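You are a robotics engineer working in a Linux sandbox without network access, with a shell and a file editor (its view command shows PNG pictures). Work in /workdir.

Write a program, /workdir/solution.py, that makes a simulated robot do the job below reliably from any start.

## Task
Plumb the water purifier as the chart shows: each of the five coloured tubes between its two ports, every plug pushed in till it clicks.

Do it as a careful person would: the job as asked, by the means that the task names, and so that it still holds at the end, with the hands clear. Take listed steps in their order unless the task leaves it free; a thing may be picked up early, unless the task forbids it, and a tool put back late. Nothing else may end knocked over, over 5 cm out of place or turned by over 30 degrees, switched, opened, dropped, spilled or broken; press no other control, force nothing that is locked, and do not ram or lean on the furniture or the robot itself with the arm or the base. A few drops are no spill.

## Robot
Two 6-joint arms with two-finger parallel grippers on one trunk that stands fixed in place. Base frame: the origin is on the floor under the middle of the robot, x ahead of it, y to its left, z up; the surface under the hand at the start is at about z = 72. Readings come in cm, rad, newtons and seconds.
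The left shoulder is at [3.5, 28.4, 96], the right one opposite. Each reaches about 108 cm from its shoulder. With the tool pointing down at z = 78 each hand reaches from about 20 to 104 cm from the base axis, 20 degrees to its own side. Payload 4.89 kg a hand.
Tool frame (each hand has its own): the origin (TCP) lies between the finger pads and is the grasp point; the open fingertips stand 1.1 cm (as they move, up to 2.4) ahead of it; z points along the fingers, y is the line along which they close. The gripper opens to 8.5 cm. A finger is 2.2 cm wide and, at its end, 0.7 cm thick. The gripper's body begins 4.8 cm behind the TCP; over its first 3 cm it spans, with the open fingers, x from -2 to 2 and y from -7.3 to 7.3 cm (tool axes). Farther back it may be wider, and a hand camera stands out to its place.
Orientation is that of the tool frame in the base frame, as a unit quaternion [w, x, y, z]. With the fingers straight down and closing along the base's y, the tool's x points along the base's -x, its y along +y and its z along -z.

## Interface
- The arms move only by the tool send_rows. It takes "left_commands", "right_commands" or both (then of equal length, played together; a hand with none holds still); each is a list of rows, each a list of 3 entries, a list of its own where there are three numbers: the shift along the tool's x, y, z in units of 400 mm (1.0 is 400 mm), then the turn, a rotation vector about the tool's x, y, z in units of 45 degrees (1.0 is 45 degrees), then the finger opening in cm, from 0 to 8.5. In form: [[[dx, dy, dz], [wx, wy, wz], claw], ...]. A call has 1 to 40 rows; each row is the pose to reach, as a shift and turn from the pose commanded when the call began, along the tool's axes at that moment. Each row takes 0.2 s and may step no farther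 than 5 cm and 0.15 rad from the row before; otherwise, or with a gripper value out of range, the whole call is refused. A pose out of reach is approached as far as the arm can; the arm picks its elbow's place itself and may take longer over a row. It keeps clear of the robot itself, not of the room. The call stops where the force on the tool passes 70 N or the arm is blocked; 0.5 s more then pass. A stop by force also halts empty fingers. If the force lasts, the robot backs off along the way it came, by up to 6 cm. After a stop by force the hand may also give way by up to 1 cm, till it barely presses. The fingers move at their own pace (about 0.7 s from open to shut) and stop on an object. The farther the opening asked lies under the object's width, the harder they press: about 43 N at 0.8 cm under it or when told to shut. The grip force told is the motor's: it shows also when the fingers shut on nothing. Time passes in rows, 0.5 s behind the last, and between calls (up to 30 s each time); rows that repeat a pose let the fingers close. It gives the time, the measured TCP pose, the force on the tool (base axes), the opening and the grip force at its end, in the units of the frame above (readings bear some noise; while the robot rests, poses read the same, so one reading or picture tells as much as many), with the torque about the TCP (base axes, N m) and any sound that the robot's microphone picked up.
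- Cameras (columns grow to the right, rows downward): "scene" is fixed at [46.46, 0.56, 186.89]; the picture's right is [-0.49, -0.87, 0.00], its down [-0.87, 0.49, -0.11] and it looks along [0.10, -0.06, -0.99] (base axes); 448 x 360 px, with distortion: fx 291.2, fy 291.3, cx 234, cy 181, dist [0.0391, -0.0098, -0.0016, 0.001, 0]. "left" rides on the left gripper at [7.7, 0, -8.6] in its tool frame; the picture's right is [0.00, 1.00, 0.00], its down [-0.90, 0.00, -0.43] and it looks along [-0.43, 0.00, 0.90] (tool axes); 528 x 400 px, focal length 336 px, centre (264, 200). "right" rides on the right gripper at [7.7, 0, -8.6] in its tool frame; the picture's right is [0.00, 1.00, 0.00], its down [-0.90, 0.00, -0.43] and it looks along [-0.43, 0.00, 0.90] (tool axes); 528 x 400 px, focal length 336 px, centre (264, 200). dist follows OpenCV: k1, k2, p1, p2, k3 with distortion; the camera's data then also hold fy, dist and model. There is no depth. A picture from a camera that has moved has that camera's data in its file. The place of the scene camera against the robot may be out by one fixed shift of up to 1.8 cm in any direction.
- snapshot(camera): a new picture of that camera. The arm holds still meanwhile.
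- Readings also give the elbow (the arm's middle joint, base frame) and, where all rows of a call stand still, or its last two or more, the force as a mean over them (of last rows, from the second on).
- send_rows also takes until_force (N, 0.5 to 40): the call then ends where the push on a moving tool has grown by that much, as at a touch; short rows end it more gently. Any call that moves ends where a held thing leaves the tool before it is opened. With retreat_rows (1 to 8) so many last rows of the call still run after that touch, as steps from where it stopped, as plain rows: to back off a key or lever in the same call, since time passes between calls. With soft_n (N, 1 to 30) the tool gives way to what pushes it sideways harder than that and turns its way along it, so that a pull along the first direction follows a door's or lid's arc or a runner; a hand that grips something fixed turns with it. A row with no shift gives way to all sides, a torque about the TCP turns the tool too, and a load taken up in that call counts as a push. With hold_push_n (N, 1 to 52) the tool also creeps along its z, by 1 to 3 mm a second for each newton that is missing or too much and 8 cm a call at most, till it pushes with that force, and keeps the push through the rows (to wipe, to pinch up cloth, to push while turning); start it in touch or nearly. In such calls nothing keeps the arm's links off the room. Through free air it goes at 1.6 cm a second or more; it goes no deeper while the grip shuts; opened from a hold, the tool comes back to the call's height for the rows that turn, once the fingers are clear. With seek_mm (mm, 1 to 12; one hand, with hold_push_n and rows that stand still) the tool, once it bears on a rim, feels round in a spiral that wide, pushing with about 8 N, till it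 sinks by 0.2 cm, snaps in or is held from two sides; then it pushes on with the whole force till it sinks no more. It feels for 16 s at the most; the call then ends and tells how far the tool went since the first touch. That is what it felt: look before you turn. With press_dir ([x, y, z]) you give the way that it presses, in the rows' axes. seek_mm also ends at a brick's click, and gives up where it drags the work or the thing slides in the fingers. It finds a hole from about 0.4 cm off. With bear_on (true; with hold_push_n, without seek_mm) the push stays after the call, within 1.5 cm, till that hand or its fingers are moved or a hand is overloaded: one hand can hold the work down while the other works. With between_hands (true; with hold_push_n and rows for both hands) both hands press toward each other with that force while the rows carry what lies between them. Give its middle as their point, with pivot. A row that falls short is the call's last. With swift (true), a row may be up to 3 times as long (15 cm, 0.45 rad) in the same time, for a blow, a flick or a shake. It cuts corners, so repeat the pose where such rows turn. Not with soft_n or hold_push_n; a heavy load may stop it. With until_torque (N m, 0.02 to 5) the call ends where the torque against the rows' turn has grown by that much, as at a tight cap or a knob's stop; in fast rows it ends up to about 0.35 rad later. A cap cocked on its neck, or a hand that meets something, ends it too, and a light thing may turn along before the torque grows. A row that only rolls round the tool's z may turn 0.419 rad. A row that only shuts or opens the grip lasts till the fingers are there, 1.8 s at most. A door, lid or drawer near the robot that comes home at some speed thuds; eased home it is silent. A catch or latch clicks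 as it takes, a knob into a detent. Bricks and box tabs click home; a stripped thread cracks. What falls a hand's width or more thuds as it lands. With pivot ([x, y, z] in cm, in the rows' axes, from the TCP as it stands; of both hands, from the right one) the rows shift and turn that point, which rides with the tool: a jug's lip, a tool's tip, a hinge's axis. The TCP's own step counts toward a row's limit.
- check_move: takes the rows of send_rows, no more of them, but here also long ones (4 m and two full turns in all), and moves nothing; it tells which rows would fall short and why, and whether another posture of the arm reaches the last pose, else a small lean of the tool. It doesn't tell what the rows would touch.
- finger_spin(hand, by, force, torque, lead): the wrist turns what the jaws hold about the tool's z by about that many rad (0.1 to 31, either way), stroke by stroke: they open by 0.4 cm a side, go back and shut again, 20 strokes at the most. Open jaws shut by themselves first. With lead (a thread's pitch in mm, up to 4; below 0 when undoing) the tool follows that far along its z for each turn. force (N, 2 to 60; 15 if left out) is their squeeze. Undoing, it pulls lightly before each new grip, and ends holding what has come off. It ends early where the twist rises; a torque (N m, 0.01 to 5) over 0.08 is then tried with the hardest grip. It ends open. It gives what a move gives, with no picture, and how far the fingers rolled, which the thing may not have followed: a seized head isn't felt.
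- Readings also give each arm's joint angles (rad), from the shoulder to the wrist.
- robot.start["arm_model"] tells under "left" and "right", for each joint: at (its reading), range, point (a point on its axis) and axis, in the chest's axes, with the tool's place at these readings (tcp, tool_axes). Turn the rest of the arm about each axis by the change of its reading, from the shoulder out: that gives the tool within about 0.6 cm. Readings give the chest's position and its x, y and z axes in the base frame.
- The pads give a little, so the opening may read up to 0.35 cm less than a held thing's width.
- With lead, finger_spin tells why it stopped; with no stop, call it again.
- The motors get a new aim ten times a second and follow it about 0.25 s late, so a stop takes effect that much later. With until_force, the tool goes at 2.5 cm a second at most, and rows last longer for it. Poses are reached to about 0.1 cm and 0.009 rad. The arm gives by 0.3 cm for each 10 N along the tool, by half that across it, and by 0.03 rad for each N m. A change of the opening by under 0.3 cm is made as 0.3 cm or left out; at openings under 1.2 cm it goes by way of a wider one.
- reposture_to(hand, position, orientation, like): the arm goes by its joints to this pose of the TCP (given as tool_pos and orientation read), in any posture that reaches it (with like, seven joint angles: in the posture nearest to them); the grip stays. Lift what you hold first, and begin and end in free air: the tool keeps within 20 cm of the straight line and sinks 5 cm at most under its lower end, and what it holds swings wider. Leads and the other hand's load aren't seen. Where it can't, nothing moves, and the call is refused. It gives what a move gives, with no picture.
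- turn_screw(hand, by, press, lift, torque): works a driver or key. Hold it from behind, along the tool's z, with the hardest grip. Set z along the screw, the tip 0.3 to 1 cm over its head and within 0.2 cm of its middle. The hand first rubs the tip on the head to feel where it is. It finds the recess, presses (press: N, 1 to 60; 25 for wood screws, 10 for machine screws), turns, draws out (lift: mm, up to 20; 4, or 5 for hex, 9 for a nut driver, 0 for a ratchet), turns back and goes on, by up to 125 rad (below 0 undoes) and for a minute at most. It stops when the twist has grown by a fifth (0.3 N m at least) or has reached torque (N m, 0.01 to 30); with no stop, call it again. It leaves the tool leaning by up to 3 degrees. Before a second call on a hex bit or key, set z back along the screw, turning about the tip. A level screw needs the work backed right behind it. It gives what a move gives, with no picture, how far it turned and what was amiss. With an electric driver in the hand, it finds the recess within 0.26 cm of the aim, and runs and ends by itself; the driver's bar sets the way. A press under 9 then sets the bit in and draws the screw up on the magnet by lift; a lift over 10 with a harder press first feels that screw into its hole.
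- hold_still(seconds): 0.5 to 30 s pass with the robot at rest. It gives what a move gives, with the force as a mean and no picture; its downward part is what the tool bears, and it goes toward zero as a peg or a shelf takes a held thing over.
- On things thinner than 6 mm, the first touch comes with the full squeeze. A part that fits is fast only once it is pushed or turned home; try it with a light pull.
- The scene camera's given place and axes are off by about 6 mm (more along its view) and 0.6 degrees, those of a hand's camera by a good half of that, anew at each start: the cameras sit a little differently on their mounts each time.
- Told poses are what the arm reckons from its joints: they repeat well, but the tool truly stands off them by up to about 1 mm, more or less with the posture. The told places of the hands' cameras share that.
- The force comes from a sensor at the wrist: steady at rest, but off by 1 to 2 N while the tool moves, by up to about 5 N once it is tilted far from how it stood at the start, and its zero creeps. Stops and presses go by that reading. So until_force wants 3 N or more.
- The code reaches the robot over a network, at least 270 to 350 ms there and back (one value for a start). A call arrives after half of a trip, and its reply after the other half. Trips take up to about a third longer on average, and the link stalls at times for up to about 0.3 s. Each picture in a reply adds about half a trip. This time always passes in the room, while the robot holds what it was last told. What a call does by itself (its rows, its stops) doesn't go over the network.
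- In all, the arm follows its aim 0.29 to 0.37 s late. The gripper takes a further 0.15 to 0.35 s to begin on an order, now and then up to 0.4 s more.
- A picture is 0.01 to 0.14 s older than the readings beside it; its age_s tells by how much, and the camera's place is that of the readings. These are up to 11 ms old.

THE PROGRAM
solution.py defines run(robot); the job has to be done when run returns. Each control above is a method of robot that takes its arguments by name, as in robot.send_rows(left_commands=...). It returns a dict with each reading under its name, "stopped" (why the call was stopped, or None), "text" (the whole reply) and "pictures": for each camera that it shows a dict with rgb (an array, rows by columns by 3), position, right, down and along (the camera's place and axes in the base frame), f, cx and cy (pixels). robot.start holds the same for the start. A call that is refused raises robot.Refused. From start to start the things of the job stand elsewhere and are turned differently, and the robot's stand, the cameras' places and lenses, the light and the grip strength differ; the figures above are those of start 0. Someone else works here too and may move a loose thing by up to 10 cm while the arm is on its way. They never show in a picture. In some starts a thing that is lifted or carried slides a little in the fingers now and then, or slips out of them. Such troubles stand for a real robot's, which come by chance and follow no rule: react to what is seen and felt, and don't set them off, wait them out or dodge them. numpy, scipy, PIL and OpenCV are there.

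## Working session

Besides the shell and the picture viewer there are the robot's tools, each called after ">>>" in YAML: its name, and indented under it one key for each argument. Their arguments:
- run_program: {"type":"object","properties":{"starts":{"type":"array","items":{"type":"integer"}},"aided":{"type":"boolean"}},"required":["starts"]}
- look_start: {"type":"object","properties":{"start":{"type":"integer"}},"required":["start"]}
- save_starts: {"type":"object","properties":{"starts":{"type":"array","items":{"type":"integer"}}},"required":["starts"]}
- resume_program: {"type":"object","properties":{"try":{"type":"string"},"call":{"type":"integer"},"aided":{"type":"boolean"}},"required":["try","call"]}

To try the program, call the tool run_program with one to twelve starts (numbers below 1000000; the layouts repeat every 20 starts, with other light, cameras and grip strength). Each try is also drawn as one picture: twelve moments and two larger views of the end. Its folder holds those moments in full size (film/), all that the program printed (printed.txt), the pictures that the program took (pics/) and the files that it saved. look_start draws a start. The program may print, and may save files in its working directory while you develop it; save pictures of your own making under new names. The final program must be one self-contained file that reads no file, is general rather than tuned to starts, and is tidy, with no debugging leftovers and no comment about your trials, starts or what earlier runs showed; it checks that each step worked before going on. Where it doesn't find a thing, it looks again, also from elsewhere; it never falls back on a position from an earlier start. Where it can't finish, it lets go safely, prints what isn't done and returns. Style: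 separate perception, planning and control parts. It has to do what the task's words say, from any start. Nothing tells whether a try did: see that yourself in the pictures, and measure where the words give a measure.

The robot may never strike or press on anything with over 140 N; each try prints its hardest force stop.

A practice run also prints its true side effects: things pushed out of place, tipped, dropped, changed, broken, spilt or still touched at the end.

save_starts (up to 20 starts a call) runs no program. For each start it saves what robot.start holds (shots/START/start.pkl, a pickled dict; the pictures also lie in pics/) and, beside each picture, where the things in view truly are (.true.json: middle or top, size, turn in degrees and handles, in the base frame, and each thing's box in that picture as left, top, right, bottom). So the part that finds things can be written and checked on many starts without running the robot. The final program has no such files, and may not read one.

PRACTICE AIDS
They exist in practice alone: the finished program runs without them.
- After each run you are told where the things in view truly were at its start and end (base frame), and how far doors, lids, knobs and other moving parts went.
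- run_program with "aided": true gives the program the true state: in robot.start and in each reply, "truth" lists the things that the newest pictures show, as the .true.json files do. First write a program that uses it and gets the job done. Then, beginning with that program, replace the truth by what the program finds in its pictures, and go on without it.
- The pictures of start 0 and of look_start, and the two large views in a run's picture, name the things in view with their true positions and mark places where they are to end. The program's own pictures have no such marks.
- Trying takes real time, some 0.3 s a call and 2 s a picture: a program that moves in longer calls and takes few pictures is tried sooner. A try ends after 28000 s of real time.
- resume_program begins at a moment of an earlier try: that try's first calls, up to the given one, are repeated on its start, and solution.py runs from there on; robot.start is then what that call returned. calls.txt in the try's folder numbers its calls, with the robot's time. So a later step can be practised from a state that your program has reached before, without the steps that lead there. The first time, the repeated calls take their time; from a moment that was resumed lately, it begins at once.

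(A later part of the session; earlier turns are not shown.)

View /workdir/v/m.png

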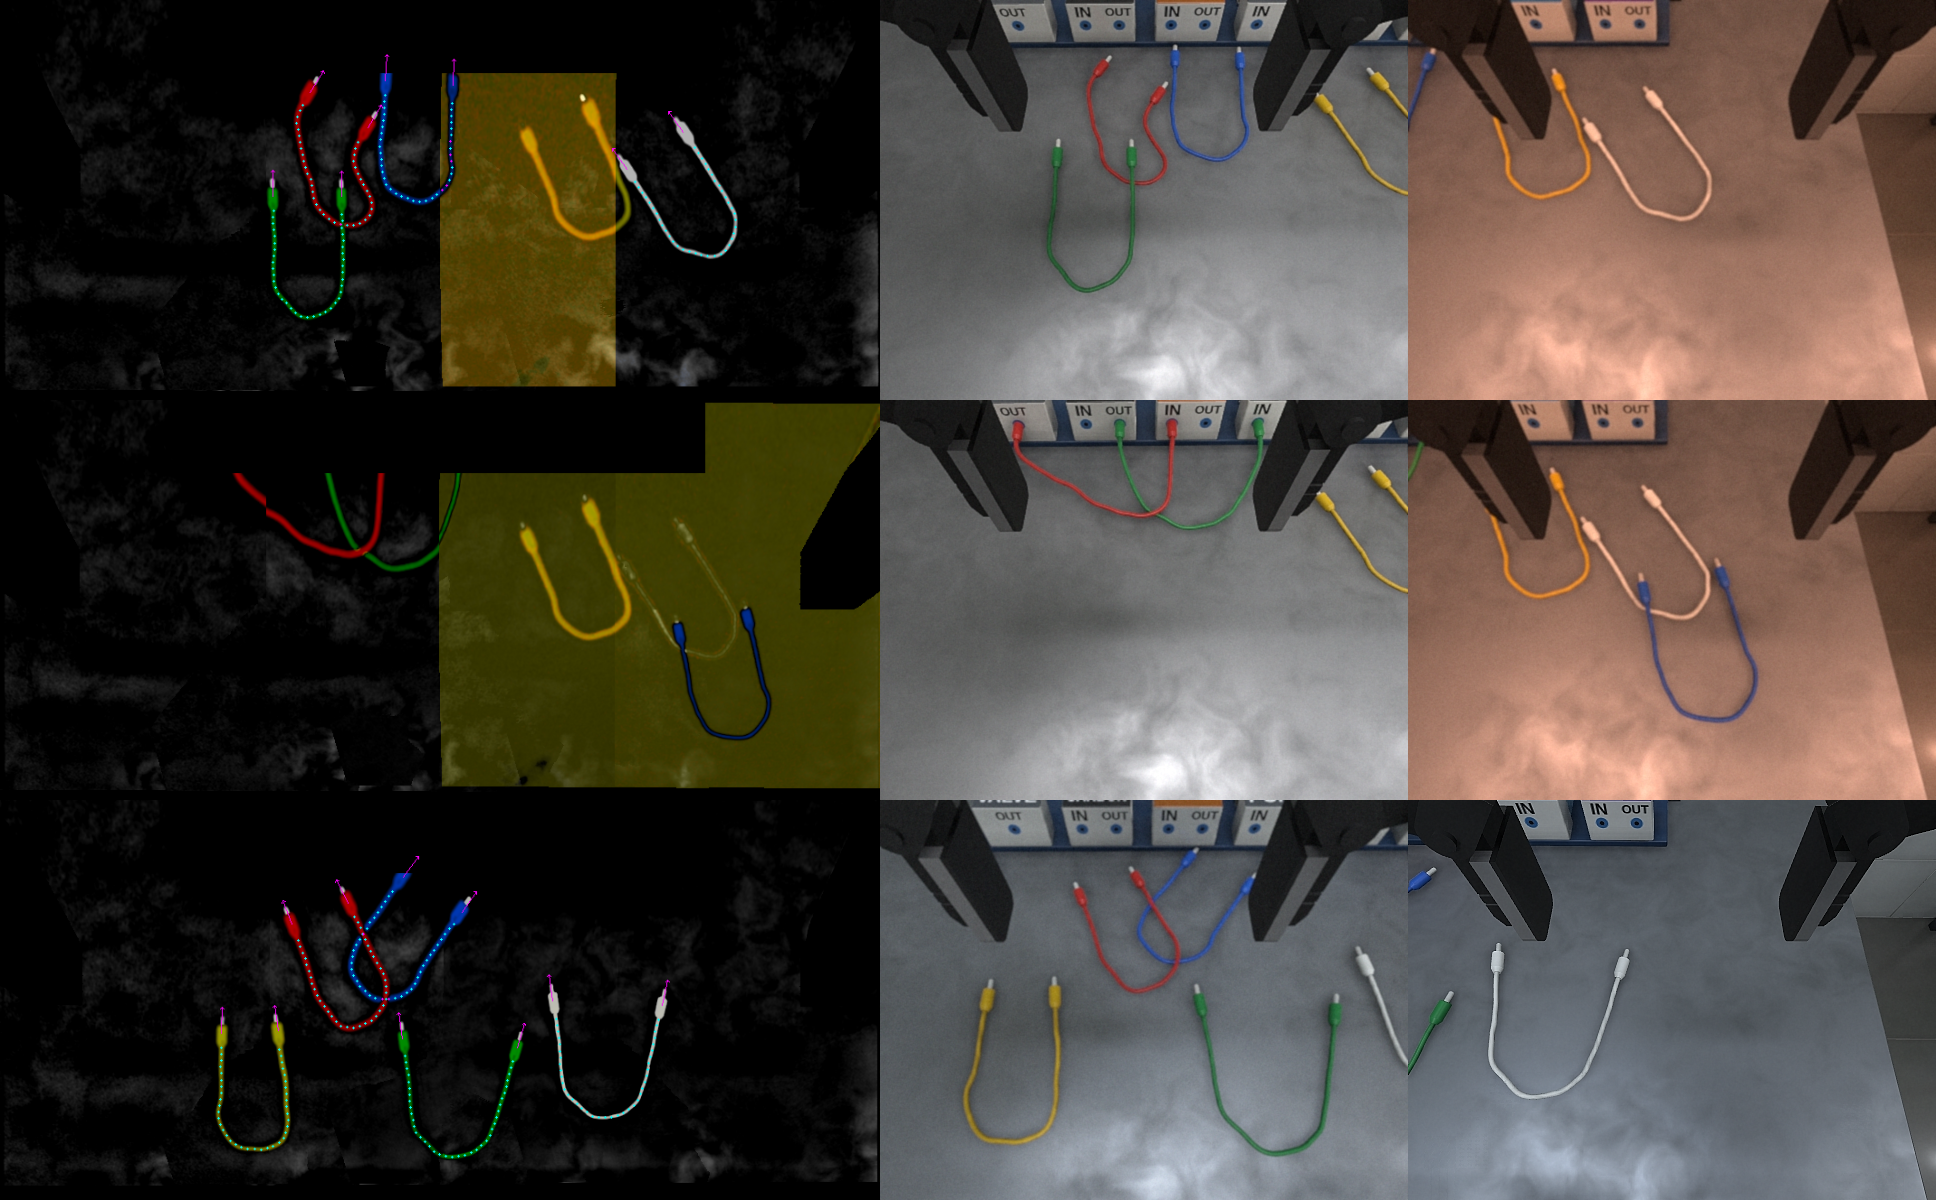

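```bash
cd /workdir && ls . src dev runs && cat build.sh && cat src/00_head.py src/10_view.py
```

```text
.:
__pycache__
build.sh
dev
pics
runs
sheet.py
sheet2.py
shots
solution.py
src
start0
v

dev:
aided.py
base.py
brief.py
col.py
e1.py
e2.py
e3.py
e5.py
e6.py
g1.py
g2.py
hook.py
mont.py
ov.py
show.py
t_plan.py
t_plug.py
t_ports.py
t_seat.py
t_tube.py
util.py

runs:
002_start0
003_start0
004_start0
005_start0
006_start0
007_start0
007_start1
008_start0
008_start1
008_start10
008_start13
008_start16
008_start17
008_start18
008_start19
008_start2
008_start3
008_start6
008_start8
009_start0
009_start4
010_start0
010_start1
010_start19
010_start6
011_start11
011_start16
011_start17
011_start2
011_start4
011_start5
011_start7
011_start9

src:
00_head.py
10_view.py
20_plug.py
25_tube.py
30_reach.py
40_plan.py
50_arms.py
60_job.py
#!/bin/bash
cd /workdir
cat src/[0-9]*.py dev/hook.py > solution.py
python3 -m py_compile solution.py && echo built
"""Plumb the water purifier: five coloured tubes, each between the two ports that the chart names.

Lengths are in cm, angles in rad, forces in N; places are in the robot's base frame.
"""
from collections import Counter
from dataclasses import dataclass, field, replace
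from functools import cached_property
from itertools import product

import cv2
import numpy as np
from scipy import ndimage
from scipy.optimize import least_squares
from scipy.spatial.transform import Rotation

# ======================================================================================
# The job and the shapes of its parts
# ======================================================================================

CHART = {
    "red": ("VALVE OUT", "SEDIMENT IN"),
    "yellow": ("SEDIMENT OUT", "CARBON IN"),
    "green": ("CARBON OUT", "PUMP IN"),
    "white": ("PUMP OUT", "MEMBRANE IN"),
    "blue": ("MEMBRANE OUT", "TANK IN"),
}
COLOUR_OF = {port: colour for colour, ports in CHART.items() for port in ports}
# How far each port lies to the left of the purifier's middle, along its row of modules.
PORTS = {
    "VALVE OUT": 33.0, "CARBON IN": 22.4, "CARBON OUT": 17.2, "SEDIMENT IN": 9.2,
    "SEDIMENT OUT": 4.0, "PUMP IN": -4.0, "PUMP OUT": -9.2, "TANK IN": -19.8,
    "MEMBRANE IN": -30.4, "MEMBRANE OUT": -35.6,
}
COUNTER_Z = 72.0        # roughly; the ports' height gives it exactly
PORT_HEIGHT = 4.45      # above the counter
RING_RADIUS, HOLE_RADIUS = 0.85, 0.36
PLATE_FRONT, PLATE_HALF_LENGTH = -0.7, 40.0

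# A plug, along its axis from its middle: a cone, the body, then the stem that enters the port.
PLUG_BACK, BODY_BACK, BODY_FRONT, PLUG_TIP = -2.25, -1.45, 0.75, 2.25
BODY_RADIUS, CONE_RADIUS, STEM_RADIUS, TUBE_RADIUS = 0.75, 0.45, 0.3, 0.32
TUBE_LENGTH = 38
TINTS = {"red": (2, 0.66), "yellow": (47, 0.7), "green": (133, 0.5), "blue": (-139, 0.6)}    # hue, saturation

# The gripper, in its tool frame.
FINGER_TIP, FINGER_HALF_WIDTH, FINGER_THICKNESS = 2.4, 1.1, 0.7
OPEN_FINGER_IN_VIEW = np.array([(0.32, 0.1), (0.5, 0.1), (0.9, 0.4), (0.9, 0.7), (0.6, 0.7), (0.4, 0.45), (0.3, 0.26)])
MAX_OPENING, MAX_ROWS = 8.5, 40
SIDES = {"left": 1.0, "right": -1.0}
UP = np.array([0.0, 0.0, 1.0])


def unit(v):
    return v / np.linalg.norm(v, axis=-1, keepdims=True)


def heading(yaw):
    return np.stack([np.cos(yaw), np.sin(yaw), np.zeros_like(yaw)], axis=-1)


def wrap(angle):
    return (angle + np.pi) % (2 * np.pi) - np.pi


@dataclass(frozen=True)
class Pose:
    """A tool pose. The fingers point down, leaning by `tilt` toward `yaw`; the camera is behind."""
    at: np.ndarray
    yaw: float = 0.0
    tilt: float = 0.0

    @property
    def axes(self):
        return Rotation.from_euler("ZY", [self.yaw, np.pi - self.tilt]).as_matrix()

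    def shifted(self, by):
        return replace(self, at=self.at + by)

    def toward(self, other, share):
        return Pose(self.at + share * (other.at - self.at), self.yaw + share * (other.yaw - self.yaw),
                    self.tilt + share * (other.tilt - self.tilt))


@dataclass
class Plug:
    colour: str
    at: np.ndarray
    yaw: float
    score: float = 0.0

    def point(self, along):
        return self.at + along * heading(self.yaw)


@dataclass
class Purifier:
    """The purifier's frame: origin on the counter under the middle of the ports, x into them."""
    origin: np.ndarray
    yaw: float

    @property
    def axes(self):
        return Rotation.from_euler("Z", self.yaw).as_matrix()

    @property
    def forward(self):
        return heading(self.yaw)

    def to_base(self, local):
        return self.origin + np.asarray(local) @ self.axes.T

    def to_local(self, points):
        return (np.asarray(points) - self.origin) @ self.axes

    def port(self, name):
        return self.to_base([0.0, PORTS[name], PORT_HEIGHT])

    def seated_plug(self, port):
        return Plug(COLOUR_OF[port], self.port(port) - BODY_FRONT * self.forward, self.yaw)


# ======================================================================================
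# Perception
# ======================================================================================

class View:
    """A hand camera's picture, with the camera's place corrected for the error of its mount."""

    def __init__(self, side, picture, mount_error=np.zeros(6)):
        self.side = side
        self.rgb = white_balanced(picture["rgb"])
        self.focal = picture["f"]
        self.centre = np.array([picture["cx"], picture["cy"]]) - 0.5
        self.told_at = np.array(picture["position"], float)
        self.told_axes = np.array([picture["right"], picture["down"], picture["along"]], float).T
        self.shares = {}
        self.correct(mount_error)

    def correct(self, mount_error):
        self.at = self.told_at + self.told_axes @ mount_error[:3]
        self.axes = self.told_axes @ Rotation.from_rotvec(mount_error[3:]).as_matrix()

    def project(self, points):
        local = (points - self.at) @ self.axes
        return self.centre + self.focal * local[..., :2] / np.maximum(local[..., 2:], 0.1)

    def ray(self, pixels):
        flat = (np.asarray(pixels, float) - self.centre) / self.focal
        return flat @ self.axes[:, :2].T + self.axes[:, 2]

    def on_plane(self, pixels, point, normal):
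        rays = self.ray(pixels)
        return self.at + rays * ((point - self.at) @ normal / (rays @ normal))[..., None]

    def shows(self, points, margin=0):
        pixels = self.project(points)
        return np.all((pixels >= margin) & (pixels <= np.array(self.rgb.shape[1::-1]) - 1 - margin), axis=-1)

    def sample(self, image, points):
        pixels = self.project(points).astype(np.float32)
        return cv2.remap(image, pixels, None, cv2.INTER_LINEAR, borderMode=cv2.BORDER_REPLICATE)

    @cached_property
    def ground(self):
        """The brightness of the counter behind each pixel."""
        level = self.rgb.mean(axis=-1)
        lit = np.float32(level > 0.25)
        nearby = (cv2.blur(level * lit, (121, 121)) + 0.004) / (cv2.blur(lit, (121, 121)) + 0.01)
        return cv2.medianBlur(np.uint8(np.clip(255 * np.where(lit, level, nearby), 0, 255)), 101) / np.float32(255)

    @cached_property
    def past_open_fingers(self):
        free = np.ones(self.rgb.shape[:2], np.uint8)
        for sign in (1, -1):
            cv2.fillPoly(free, [np.int32(self.centre + self.focal * OPEN_FINGER_IN_VIEW * [sign, 1])], 0)
        return free

    def share(self, colour):
        """A picture that is about 1 on things of this colour and about 0 on the counter."""
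        if colour not in self.shares:
            rgb = cv2.GaussianBlur(self.rgb, (0, 0), 0.7)
            self.shares[colour] = whiteness(rgb, self.ground) if colour == "white" else tint(rgb, *TINTS[colour])
        return self.shares[colour]

    def worth(self, points, colour):
        """How well each place is seen: best from above, not behind the fingers, white hardly in glare."""
        worth = self.shows(points, margin=3) * self.sample(self.past_open_fingers, points)
        worth = worth * unit(self.at - points)[..., 2]
        if colour == "white":
            worth *= np.clip(1 - 4 * (self.sample(self.ground, points) - 0.42), 0.15, 1)
        return worth


def white_balanced(rgb):
    """Scale the picture so that the steel and the walls, which fill most of it, are a grey of 0.4."""
    image = rgb.astype(np.float32) + 1
    pixels = cv2.blur(image, (5, 5))[::4, ::4].reshape(-1, 3)
    level = pixels.mean(axis=1, keepdims=True)
    grey = (np.ptp(pixels, axis=1) < 0.3 * level[:, 0]) & (level[:, 0] > 0.4 * np.percentile(level, 80))
    if grey.sum() < 50:
        grey[:] = True
    return image * (0.4 / (np.median((pixels / level)[grey], axis=0) * np.median(level[grey]))).astype(np.float32)


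def tint(rgb, hue, saturation):
    red, green, blue = np.moveaxis(rgb, -1, 0)
    chroma = (red - (green + blue) / 2 + 0.866j * (green - blue)) * np.exp(-1j * np.radians(hue))
    purity = np.clip(chroma.real / (np.abs(chroma) + 0.01) * 8 - 5.8, 0, 1)
    return np.clip(purity * chroma.real / (rgb.max(axis=-1) + 0.03) / saturation, 0, 1).astype(np.float32)


def whiteness(rgb, ground):
    grey = np.clip(2 - 6 * np.ptp(rgb, axis=-1) / (rgb.max(axis=-1) + 0.03), 0, 1)
    return (grey * np.clip(np.log(rgb.mean(axis=-1) / ground) / 0.45, -1, 1.3)).astype(np.float32)


def blueness(rgb):
    return (rgb[..., 2] - rgb[..., 0]) / (rgb.mean(axis=-1) + 0.05)


def ring_candidates(view):
    """Where blue blobs of a port's size would lie if they were ports."""
    mask = blueness(cv2.GaussianBlur(view.rgb, (0, 0), 0.8)) > 0.3
    _, _, stats, centres = cv2.connectedComponentsWithStats(ndimage.binary_fill_holes(mask).astype(np.uint8))
    places = view.on_plane(centres[1:], (COUNTER_Z + PORT_HEIGHT) * UP, UP)
    depths = (places - view.at) @ view.axes[:, 2]
    widths = stats[1:, cv2.CC_STAT_WIDTH] * depths / view.focal
    heights = stats[1:, cv2.CC_STAT_HEIGHT] * depths / view.focal
    return places[(widths > 1.1) & (widths < 2.6) & (heights > 0.4) & (heights < 2.2)]


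def find_purifier(views):
    """Fit the row of ports to the blue rings in the views; None unless one fit stands out."""
    rings = np.vstack([ring_candidates(view) for view in views])[:, :2]
    offsets = np.array(list(PORTS.values()))
    fits = []
    for yaw in np.radians(np.arange(-15, 15.1, 1.0)):
        row = offsets[:, None] * heading(yaw + np.pi / 2)[:2]
        for middle in (rings[:, None] - row).reshape(-1, 2):
            gaps = np.linalg.norm(middle + row[:, None] - rings, axis=2).min(axis=1)
            fits.append((np.sum(np.clip(1 - (gaps / 1.5) ** 2, 0, 1)), yaw, middle))
    if not fits:
        return None
    score, yaw, middle = max(fits, key=lambda fit: fit[0])
    rival = max([fit[0] for fit in fits if np.linalg.norm(fit[2] - middle) > 4], default=0)
    if score < 5.5 or score - rival < 1:
        return None
    return Purifier(np.array([*middle, COUNTER_Z]), yaw)


def find_port(view, purifier, name, search=1.2):
    """The pixel at the middle of a port's ring, if it shows within `search` of where it should."""
    step, reach = 0.05, 1.1
    port = purifier.port(name)
    if not view.shows(port, margin=18):
        return None
    ticks = np.arange(-round((reach + search) / step), round((reach + search) / step) + 1) * step
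    across, upward = np.meshgrid(ticks, ticks)
    face = port + across[..., None] * purifier.axes[:, 1] + upward[..., None] * UP
    patch = cv2.GaussianBlur(view.sample(view.rgb, face), (0, 0), 1.0)
    inner = slice(round(search / step), -round(search / step))
    radius = np.hypot(across, upward)[inner, inner]
    ring = cv2.GaussianBlur(((radius > HOLE_RADIUS) & (radius < RING_RADIUS)).astype(np.float32), (0, 0), 2.0)
    match = cv2.matchTemplate(patch[..., 2] - patch[..., 0], ring, cv2.TM_CCOEFF_NORMED)
    row, col = np.unravel_index(np.argmax(match), match.shape)
    if match[row, col] < 0.8 or min(row, col) == 0 or max(row, col) == len(match) - 1:
        return None
    across = (col + peak_offset(match[row, col - 1:col + 2])) * step - search
    upward = (row + peak_offset(match[row - 1:row + 2, col])) * step - search
    return view.project(port + across * purifier.axes[:, 1] + upward * UP)


def peak_offset(three):
    return 0.5 * (three[0] - three[2]) / min(three[0] - 2 * three[1] + three[2], -1e-9)


def calibrate(views, rough):
    """Solve for the purifier's place and both cameras' mount errors from the ports in many views."""
    sightings = []
    for view in views:
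        found = {name: find_port(view, rough, name) for name in PORTS}
        found = {name: pixel for name, pixel in found.items() if pixel is not None}
        if found:
            sightings.append((view, np.array([[0, PORTS[name], PORT_HEIGHT] for name in found]),
                              np.array(list(found.values()))))
    if any(sum(view.side == side for view, _, _ in sightings) < 4 for side in SIDES):
        return None

    def unpack(x):
        return Purifier(x[:3], x[3]), dict(zip(SIDES, x[4:].reshape(2, 6)))

    def misfit(x):
        purifier, mounts = unpack(x)
        errors = [x[4:] / np.tile([0.6, 0.6, 0.6, 0.012, 0.012, 0.012], 2)]
        for view, ports, pixels in sightings:
            view.correct(mounts[view.side])
            errors.append((view.project(purifier.to_base(ports)) - pixels).ravel())
        return np.concatenate(errors)

    fit = least_squares(misfit, np.r_[rough.origin, rough.yaw, np.zeros(12)], loss="soft_l1", x_scale="jac")
    return unpack(fit.x) if np.median(np.abs(misfit(fit.x))) < 1.5 else None
```

```bash
cd /workdir && cat src/20_plug.py src/25_tube.py src/30_reach.py
```

```text
# One side of a plug's outline. Each row: place along the axis, out to the side, up the rim that
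# bulges forward in the picture; the outward normal along the axis and to the side; 1 on the stem.
HALF_OUTLINE = np.array(
    [[along, TUBE_RADIUS, 0, 0, 1, 0] for along in (-3.4, -2.9)]
    + [[-2.1, 0.51, 0, -0.35, 0.94, 0], [-1.9, 0.58, 0, -0.35, 0.94, 0], [-1.7, 0.66, 0, -0.35, 0.94, 0]]
    + [[along, BODY_RADIUS, 0, 0, 1, 0] for along in (-1.2, -0.6, 0.0, 0.5)]
    + [[BODY_FRONT, 0.45, 0.6, 0.95, 0.3, 0], [BODY_FRONT, 0.55, 0.51, 0.9, 0.45, 0]]
    + [[1.8, STEM_RADIUS, 0, 0, 1, 1], [PLUG_TIP - 0.08, 0.1, 0.25, 1, 0, 1]])
OUTLINE = np.vstack([HALF_OUTLINE, HALF_OUTLINE * [1, -1, 1, 1, -1, 1]])


def outline_contrast(view, colour, poses, gap):
    """For rows of (x, y, z, yaw): how much of a plug's outline shows in the view, from 0 to 1."""
    middle, axis = poses[:, None, :3], heading(poses[:, 3])[:, None]
    sight = view.at - middle
    side = unit(np.cross(axis, sight))
    bulge = np.cross(axis, side) * np.sign(np.sum(axis * sight, axis=-1, keepdims=True))
    along, out, up, normal_along, normal_out, on_stem = OUTLINE.T[..., None]
    edge = middle + along * axis + out * side + up * bulge
    normal = gap * (normal_along * axis + normal_out * side)
    body, stem = [(view.sample(view.share(shade), edge - normal) - view.sample(view.share(shade), edge + normal))
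                  * (2.5 if shade == "white" else 1.5) for shade in (colour, "white")]
    return np.tanh(np.where(on_stem.T, stem, body)).mean(axis=1)


def fit_plug(view, guess, reach, gaps, vary=(1, 1, 0, 0.4)):
    """Move a guessed plug by up to about `reach` till its outline fits the view best."""
    pose = np.array([*guess.at, guess.yaw])
    moves = np.array(list(product(*[(0, -size, size) if size else (0,) for size in vary])))
    for step, gap in zip(np.geomspace(reach / 3, 0.02, 12), np.geomspace(*gaps, 12)):
        trials = pose + step * moves
        scores = outline_contrast(view, guess.colour, trials, gap)
        pose = trials[np.argmax(scores)]
    return Plug(guess.colour, pose[:3], wrap(pose[3]), float(scores.max()))


def plug_near(view, colour, place):
    """The plug that fits best around a place on the counter, turned any way."""
    ticks = np.linspace(-0.9, 0.9, 7)
    trials = np.array([*place, 0]) + list(product(ticks, ticks, [0], np.radians(np.arange(0, 360, 10))))
    best = trials[np.argmax(outline_contrast(view, colour, trials, 0.3))]
    return fit_plug(view, Plug(colour, best[:3], best[3]), 0.6, (0.3, 0.2))


def plug_in_port(views, purifier, port):
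    """The plug that stands in a port, home or not; None if none of the right colour shows there."""
    guess = purifier.seated_plug(port)
    plug = fit_plug(best_view(views, guess.at, guess.colour), guess, 1.2, (0.3, 0.15), vary=(1, 0.2, 0, 0))
    return plug if plug.score > 0.42 else None


def best_view(views, place, colour):
    return max(views, key=lambda view: view.worth(place[None, None], colour).item())


@dataclass
class Tube:
    colour: str
    plugs: list         # its loose plugs
    line: np.ndarray    # a point each cm, from a loose end on
    shown: np.ndarray   # for each point, whether it lies uncovered

    def yaw_at(self, index):
        """The direction in which the tube runs toward the first end of its line."""
        x, y, _ = self.line[max(index - 2, 0)] - self.line[min(index + 2, TUBE_LENGTH)]
        return np.arctan2(y, x)

    def distance(self, points):
        return np.linalg.norm(self.line - np.reshape(points, (-1, 1, 3)), axis=2).min(initial=np.inf)


class CounterMap:
    """The counter seen from above: for each colour, what the best-placed view shows in each cell."""
    CELL = 0.14
    CORNER, FAR_CORNER = np.array([-52.0, -68.0]), np.array([10.0, 68.0])

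    def __init__(self, views, purifier):
        self.views, self.purifier = views, purifier
        x, y = np.meshgrid(*map(np.arange, self.CORNER, self.FAR_CORNER, [self.CELL] * 2), indexing="ij")
        local = np.dstack([x, y, np.full_like(x, 0.4)])
        points = purifier.to_base(local)
        counter = (local[..., 0] < PLATE_FRONT - 0.7) | (np.abs(local[..., 1]) > PLATE_HALF_LENGTH + 1.0)
        self.shares = {}
        for colours in (list(TINTS), ["white"]):
            worth = np.array([view.worth(points, colours[0]) for view in views])
            for colour in colours:
                shares = [view.sample(view.share(colour), points) for view in views]
                self.shares[colour] = np.choose(worth.argmax(axis=0), shares) * (worth.max(axis=0) > 0.05) * counter

    def sample(self, image, points):
        cells = (self.purifier.to_local(points)[..., :2] - self.CORNER) / self.CELL
        return ndimage.map_coordinates(image, np.moveaxis(cells, -1, 0), order=1)

    def plugs(self, colour):
        """The loose plugs of a colour, best first."""
        depth = ndimage.distance_transform_edt(self.shares[colour] > 0.5) * self.CELL
        depth, plugs = cv2.GaussianBlur(depth, (0, 0), 2.0), []
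        for _ in range(15):
            cell = np.unravel_index(np.argmax(depth), depth.shape)
            if depth[cell] < 0.33 or sum(plug.score > 0.7 for plug in plugs) == 2:
                break
            cv2.circle(depth, (int(cell[1]), int(cell[0])), round(2.2 / self.CELL), 0, -1)
            place = self.purifier.to_base([*(self.CORNER + self.CELL * np.array(cell)), BODY_RADIUS])
            plug = plug_near(best_view(self.views, place, colour), colour, place)
            if plug.score > 0.5 and all(np.linalg.norm(plug.at - other.at) > 1.3 for other in plugs):
                plugs.append(plug)
        return sorted(plugs, key=lambda plug: -plug.score)

    def others(self, colour, points):
        """Whether something of another colour lies at each of the points."""
        return np.any([self.sample(image, points) > 0.6 for other, image in self.shares.items() if other != colour], axis=0)

    def trace(self, colour, starts, yaws, length):
        """Follow a tube from the best of several starts, also under whatever crosses it."""
        image = np.clip(self.shares[colour], 0, 1)
        turns = np.radians(np.arange(-32, 33, 8))
        lines, scores = starts[:, None], np.zeros(len(starts))
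        for _ in range(length):
            yaws = (yaws[:, None] + turns).ravel()
            lines = np.repeat(lines, len(turns), axis=0)
            steps = heading(yaws)
            ends, aside = lines[:, -1] + steps, 0.15 * np.cross(UP, steps)
            seen = (self.sample(image, ends + aside) + self.sample(image, ends - aside)) / 2
            seen = np.maximum(seen, 0.3 * self.others(colour, ends))
            fresh = np.linalg.norm(lines[:, :-3] - ends[:, None], axis=2).min(axis=1, initial=9) > 0.7
            scores = (scores[:, None] - 1.2 * turns ** 2).ravel() + seen * fresh
            order = np.argsort(-scores)
            states = np.c_[ends[order, :2], yaws[order]] / 0.25
            keep = order[np.sort(np.unique(states.round(), axis=0, return_index=True)[1])[:300]]
            lines, yaws, scores = np.hstack([lines, ends[:, None]])[keep], yaws[keep], scores[keep]
        return lines[0]

    def tube(self, colour, seated_ports):
        """The tube of a colour, traced from a loose plug or else from a seated one; None if not seen."""
        plugs = self.plugs(colour)[:2 - len(seated_ports)]
        if plugs:
            start = plugs[0].point(PLUG_BACK) - (BODY_RADIUS - TUBE_RADIUS) * UP
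            line = self.trace(colour, start[None], np.array([plugs[0].yaw + np.pi]), TUBE_LENGTH)
        elif seated_ports:
            starts = self.purifier.to_base([(-2, PORTS[seated_ports[0]] + y, TUBE_RADIUS) for y in np.arange(-3, 3, 0.2)])
            line = self.trace(colour, starts, np.full(len(starts), self.purifier.yaw + np.pi), TUBE_LENGTH)[::-1]
        else:
            return None
        shown = self.sample(self.shares[colour], line) > 0.5
        return Tube(colour, plugs, line, shown) if shown.sum() > 8 else None


# ======================================================================================
# Planning
# ======================================================================================

class Reach:
    """What one arm can reach, from the lengths of its links."""

    def __init__(self, start, side):
        model = start["arm_model"][side]
        points, axes = np.array(model["point"]), np.array(model["axis"])
        tool_z = np.array(model["tool_axes"])[:, 2]
        self.base = start["chest position"] + np.array(start["chest axes"]).T @ points[0]
        self.hand = (np.array(model["tcp"]) - points[5]) @ tool_z
        wrist = model["tcp"] - self.hand * tool_z
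        self.offset = (wrist - points[0]) @ axes[1]
        self.wrist_link = np.linalg.norm(np.cross(wrist - points[4], axes[4]))
        self.length = sum(np.linalg.norm(np.cross(points[b] - points[a], axes[1])) for a, b in ((1, 3), (3, 4)))
        self.roll_limit = model["range"][6][1]

    def slack(self, pose):
        """How far the pose lies within reach (cm); below zero where it is not reached."""
        tool_z = pose.axes[:, 2]
        wrist = pose.at - self.hand * tool_z - self.base
        distance = np.hypot(*wrist[:2])
        if distance < 28:
            return -1.0
        swing = np.arctan2(wrist[1], wrist[0]) - np.arcsin(self.offset / distance)
        if abs(pose.yaw - swing) > self.roll_limit - 0.15:
            return -1.0
        normal = heading(swing + np.pi / 2)
        forearm_end = wrist - self.offset * normal - self.wrist_link * unit(np.cross(tool_z, normal))
        return self.length - np.linalg.norm(forearm_end)
```

```bash
cd /workdir && cat src/40_plan.py
```

```text
# The tubes wait in a row, plugs toward the purifier, and are fitted in this order. For each: how far
# to the left it waits, and the port it goes to first, so that its other plug trails on bare counter.
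QUEUE = {
    "green": (-2, "CARBON OUT"), "yellow": (28, "SEDIMENT OUT"), "red": (47, "SEDIMENT IN"),
    "white": (-25, "PUMP OUT"), "blue": (-46, "TANK IN"),
}
ON_BODY, BEHIND_CONE = -0.8, -3.7       # where the fingers hold a plug, along it
PLUG_OPENING, TUBE_OPENING = 2.6, 3.2
TILTS = (0.17, 0.26, 0.35)
# Corners of the fingertips and finger roots (the first eight), the knuckles and the camera.
HAND_CORNERS = np.array([(x * sx, y * sy, z) for x, y, z in ((1.1, 2.3, 2.4), (1.5, 3.5, -1.4), (2.2, 6.8, -4.8))
                         for sx, sy in product((1, -1), (1, -1))] + [(10.0, 3.0, -8.0), (10.0, -3.0, -8.0)])


def plug_grip(plug, tilt, along=ON_BODY):
    """The tool pose that holds a plug, with the fingertips just above the plug's underside."""
    depth = FINGER_TIP - (BODY_RADIUS - 0.08 - FINGER_HALF_WIDTH * np.sin(tilt)) / np.cos(tilt)
    pose = Pose(plug.point(along), plug.yaw, tilt)
    return pose.shifted(-depth * pose.axes[:, 2])


@dataclass
class Step:
    cost: float
    side: str
    colour: str


@dataclass
class Shift(Step):
    """Pinch a tube, carry it along a route and lay it down at the route's end."""
    pinch: Pose
    route: list


@dataclass
class Fit(Step):
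    """Take a plug from the counter and push it into a port."""
    plug: Plug
    tilt: float
    port: str


@dataclass
class Press(Step):
    """Push home, from behind, a plug that stands in its port but has not clicked."""
    grip: Pose
    port: str


def cheapest(steps):
    return min((step for step in steps if step and step.cost < np.inf), key=lambda step: step.cost, default=None)


@dataclass
class Progress:
    seated: set = field(default_factory=set)            # ports whose plug is home
    setbacks: Counter = field(default_factory=Counter)  # for each tube, failed steps since its last good one
    shifts: Counter = field(default_factory=Counter)    # for each tube, how often it was laid elsewhere

    def seated_ports(self, colour):
        return [port for port in CHART[colour] if port in self.seated]

    def open_ports(self, colour):
        return [port for port in CHART[colour] if port not in self.seated]


class Planner:
    """Chooses the next step from one look over the counter."""

    def __init__(self, counter, reach, progress):
        self.counter, self.purifier, self.reach, self.progress = counter, counter.purifier, reach, progress
        found = [counter.tube(colour, progress.seated_ports(colour)) for colour in QUEUE if progress.open_ports(colour)]
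        self.tubes = [tube for tube in found if tube]

    def next_step(self, unlatched):
        """Finish the tube that is begun; else line up what lies astray; else begin the next tube."""
        if unlatched:
            return cheapest(self.press(port, plug) for port, plug in unlatched.items())
        begun = [tube for tube in self.tubes if self.progress.seated_ports(tube.colour)]
        loose = [tube for tube in self.tubes if not self.progress.seated_ports(tube.colour)]
        for tube in begun:
            if step := self.fit(tube) or self.draw_out(tube):
                return step
        if step := cheapest(self.line_up(tube) for tube in loose if not self.waits(tube)):
            return step
        for tube in loose:
            if step := self.fit(tube) or self.line_up(tube):
                return step
        return None

    def waits(self, tube):
        x, y, _ = self.purifier.to_local(tube.line[tube.shown]).T
        askew = max(abs(wrap(plug.yaw - self.purifier.yaw)) for plug in tube.plugs)
        placed = x.max() < -12 and np.abs(y - QUEUE[tube.colour][0]).max() < 13 and askew < 0.6
        return placed or self.progress.shifts[tube.colour] >= 3

    # --- what a pose costs

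    def effort(self, side, poses):
        """A cost that grows as the arm reaches across or nears its limit, and is infinite beyond it."""
        slack = min(self.reach[side].slack(pose) for pose in poses)
        across = max(-SIDES[side] * pose.at[1] for pose in poses)
        return np.inf if slack < 1.5 else 0.1 * across + 0.5 * max(6 - slack, 0)

    def hits_purifier(self, pose):
        x, y, z = self.purifier.to_local(pose.at + HAND_CORNERS @ pose.axes.T).T
        modules = (np.abs(y) < PLATE_HALF_LENGTH + 1) & (x > np.where(z < 10, PLATE_FRONT - 0.2, 2.5))
        plugs = [y[:8].min() - 1 < PORTS[port] < y[:8].max() + 1 for port in self.progress.seated]
        return modules.any() or (any(plugs) and x[:8].max() > -6)

    def clutter(self, colour, middle, yaw, length, opening, own_radius):
        """The area (cm²) of other things where the fingers come down around a tube or a plug."""
        half_width = opening / 2 + FINGER_THICKNESS + 0.2
        along, across = np.mgrid[-length / 2:length / 2:0.2, -half_width:half_width:0.2].reshape(2, -1, 1)
        points = middle + along * heading(yaw) + across * heading(yaw + np.pi / 2)
        own = (self.counter.sample(self.counter.shares[colour], points) > 0.6) & (np.abs(across[:, 0]) > own_radius + 0.6)
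        return 0.04 * np.sum(own | self.counter.others(colour, points))

    def pinches(self, tube, best, indices):
        """Places to pinch a tube, with their costs; after a setback another place is the favourite."""
        best += (0, 3, -3, 5, -5)[self.progress.setbacks[tube.colour] % 5]
        for index in indices:
            if tube.shown[index - 1:index + 2].all():
                at, yaw = tube.line[index], tube.yaw_at(index)
                beneath = sum(other.distance(at) < 1.3 for other in self.tubes if other is not tube)
                clutter = self.clutter(tube.colour, at, yaw, 2.8, TUBE_OPENING, TUBE_RADIUS)
                for turned in (yaw, wrap(yaw + np.pi)):
                    pinch = Pose(at + (FINGER_TIP + 0.07 - TUBE_RADIUS) * UP, turned)
                    if not self.hits_purifier(pinch):
                        yield abs(index - best) + 12 * (clutter + beneath), index, pinch

    # --- the steps

    def press(self, port, plug):
        grips = [plug_grip(plug, tilt, BEHIND_CONE) for tilt in TILTS]
        return cheapest(Press(self.effort(side, [grip, grip.shifted(12 * UP)]) + 10 * grip.tilt, side, plug.colour, grip, port)
                        for side, grip in product(SIDES, grips))

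    def fit(self, tube):
        """Take the tube's next plug to its port, if it lies free and has not just failed twice."""
        if not tube.plugs or self.progress.setbacks[tube.colour] % 3 == 2:
            return None
        port = max(self.progress.open_ports(tube.colour), key=lambda port: port == QUEUE[tube.colour][1])
        plug = min(tube.plugs, key=lambda plug: np.linalg.norm(plug.at - self.purifier.port(port)))
        if self.clutter(tube.colour, plug.point(-0.9), plug.yaw, 3.4, PLUG_OPENING, BODY_RADIUS) > 0.2:
            return None
        steps = []
        for side, tilt in product(SIDES, TILTS):
            grip, home = plug_grip(plug, tilt), plug_grip(self.purifier.seated_plug(port), tilt)
            if not self.hits_purifier(grip):
                cost = self.effort(side, [grip, grip.shifted(12 * UP), home]) + 10 * tilt
                steps.append(Fit(cost, side, tube.colour, plug, tilt, port))
        return cheapest(steps)

    def line_up(self, tube):
        """Lift a loose tube by its middle till it hangs clear, and lay it down in its place in the row."""
        place = QUEUE[tube.colour][0]
        covering = [other for other in self.tubes if other is not tube and other.distance(tube.line[~tube.shown]) < 1]
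        away = sum((unit(tube.line.mean(axis=0) - other.line.mean(axis=0)) for other in covering), np.zeros(3))
        backs = {}
        for back in (-45, -42, -39, -36):
            bed = self.purifier.to_base(list(product(np.arange(back, back + 23, 0.25), place + np.arange(-6, 7, 4), [0])))
            backs[back] = 0.6 * abs(back + 42) + self.counter.others(tube.colour, bed).sum()
        steps = []
        for cost, index, pinch in self.pinches(tube, TUBE_LENGTH // 2, range(8, TUBE_LENGTH - 7)):
            hang = max(index, TUBE_LENGTH - index) + 3
            slid = pinch.shifted(7 * away / max(np.linalg.norm(away), 1) + 1.5 * UP)
            slid = pinch if self.hits_purifier(slid) else slid
            legs = tube.line[index - 8] + tube.line[index + 8] - 2 * tube.line[index]
            same_way_up = np.copysign(np.pi / 2, np.cross(legs, heading(pinch.yaw))[2])
            for side, back, yaw in product(SIDES, backs, (same_way_up, -same_way_up)):
                end = Pose(self.purifier.to_base([back, place, FINGER_TIP + 0.25]), self.purifier.yaw + yaw)
                arc = [end.shifted(hang * (ahead * self.purifier.forward + height * UP))
                       for ahead, height in ((1.05, 1.15), (0.8, 0.9), (0.4, 0.58), (0.12, 0.22))]
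                route = [slid, slid.shifted(1.1 * hang * UP), *arc, end]
                total = (cost + backs[back] + 15 * len(covering) + self.effort(side, [pinch, *route[1:3], end])
                         + abs(end.yaw - pinch.yaw) + 15 * (yaw != same_way_up))
                steps.append(Shift(total, side, tube.colour, pinch, route))
        return cheapest(steps)

    def draw_out(self, tube):
        """Pinch a tube near its loose plug and lay that end on bare counter, within reach of its seated end."""
        anchor = PORTS[self.progress.seated_ports(tube.colour)[0]]
        outward = np.sign(PORTS[self.progress.open_ports(tube.colour)[0]] - anchor)
        steps = []
        for cost, index, pinch in self.pinches(tube, 4, range(2, 17)):
            span, along = 0.85 * (TUBE_LENGTH - index), tube.yaw_at(index)
            for bearing, splay in product((0.5, 0.8, 1.1), (0.7, 1.2)):
                at = self.purifier.to_base([-3 - span * np.cos(bearing), anchor + outward * span * np.sin(bearing), FINGER_TIP + 0.25])
                yaw = self.purifier.yaw + outward * splay
                plug_place = at + (index + 1.5) * heading(yaw)
                crowding = (5 * self.clutter(tube.colour, plug_place, yaw, 6, 5, np.inf)
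                            + 2 * max(self.purifier.to_local(plug_place)[0] + 10, 0))
                end = Pose(at, pinch.yaw + wrap(yaw - along))
                route = [pinch.shifted(2 * UP - 3 * heading(along)), pinch.shifted(6 * UP - 3 * heading(along)),
                         end.shifted(6 * UP + 3 * heading(yaw)), end]
                steps += [Shift(cost + crowding + self.effort(side, [pinch, *route]) + 2 * abs(end.yaw - pinch.yaw),
                                side, tube.colour, pinch, route) for side in SIDES]
        return cheapest(steps)
```

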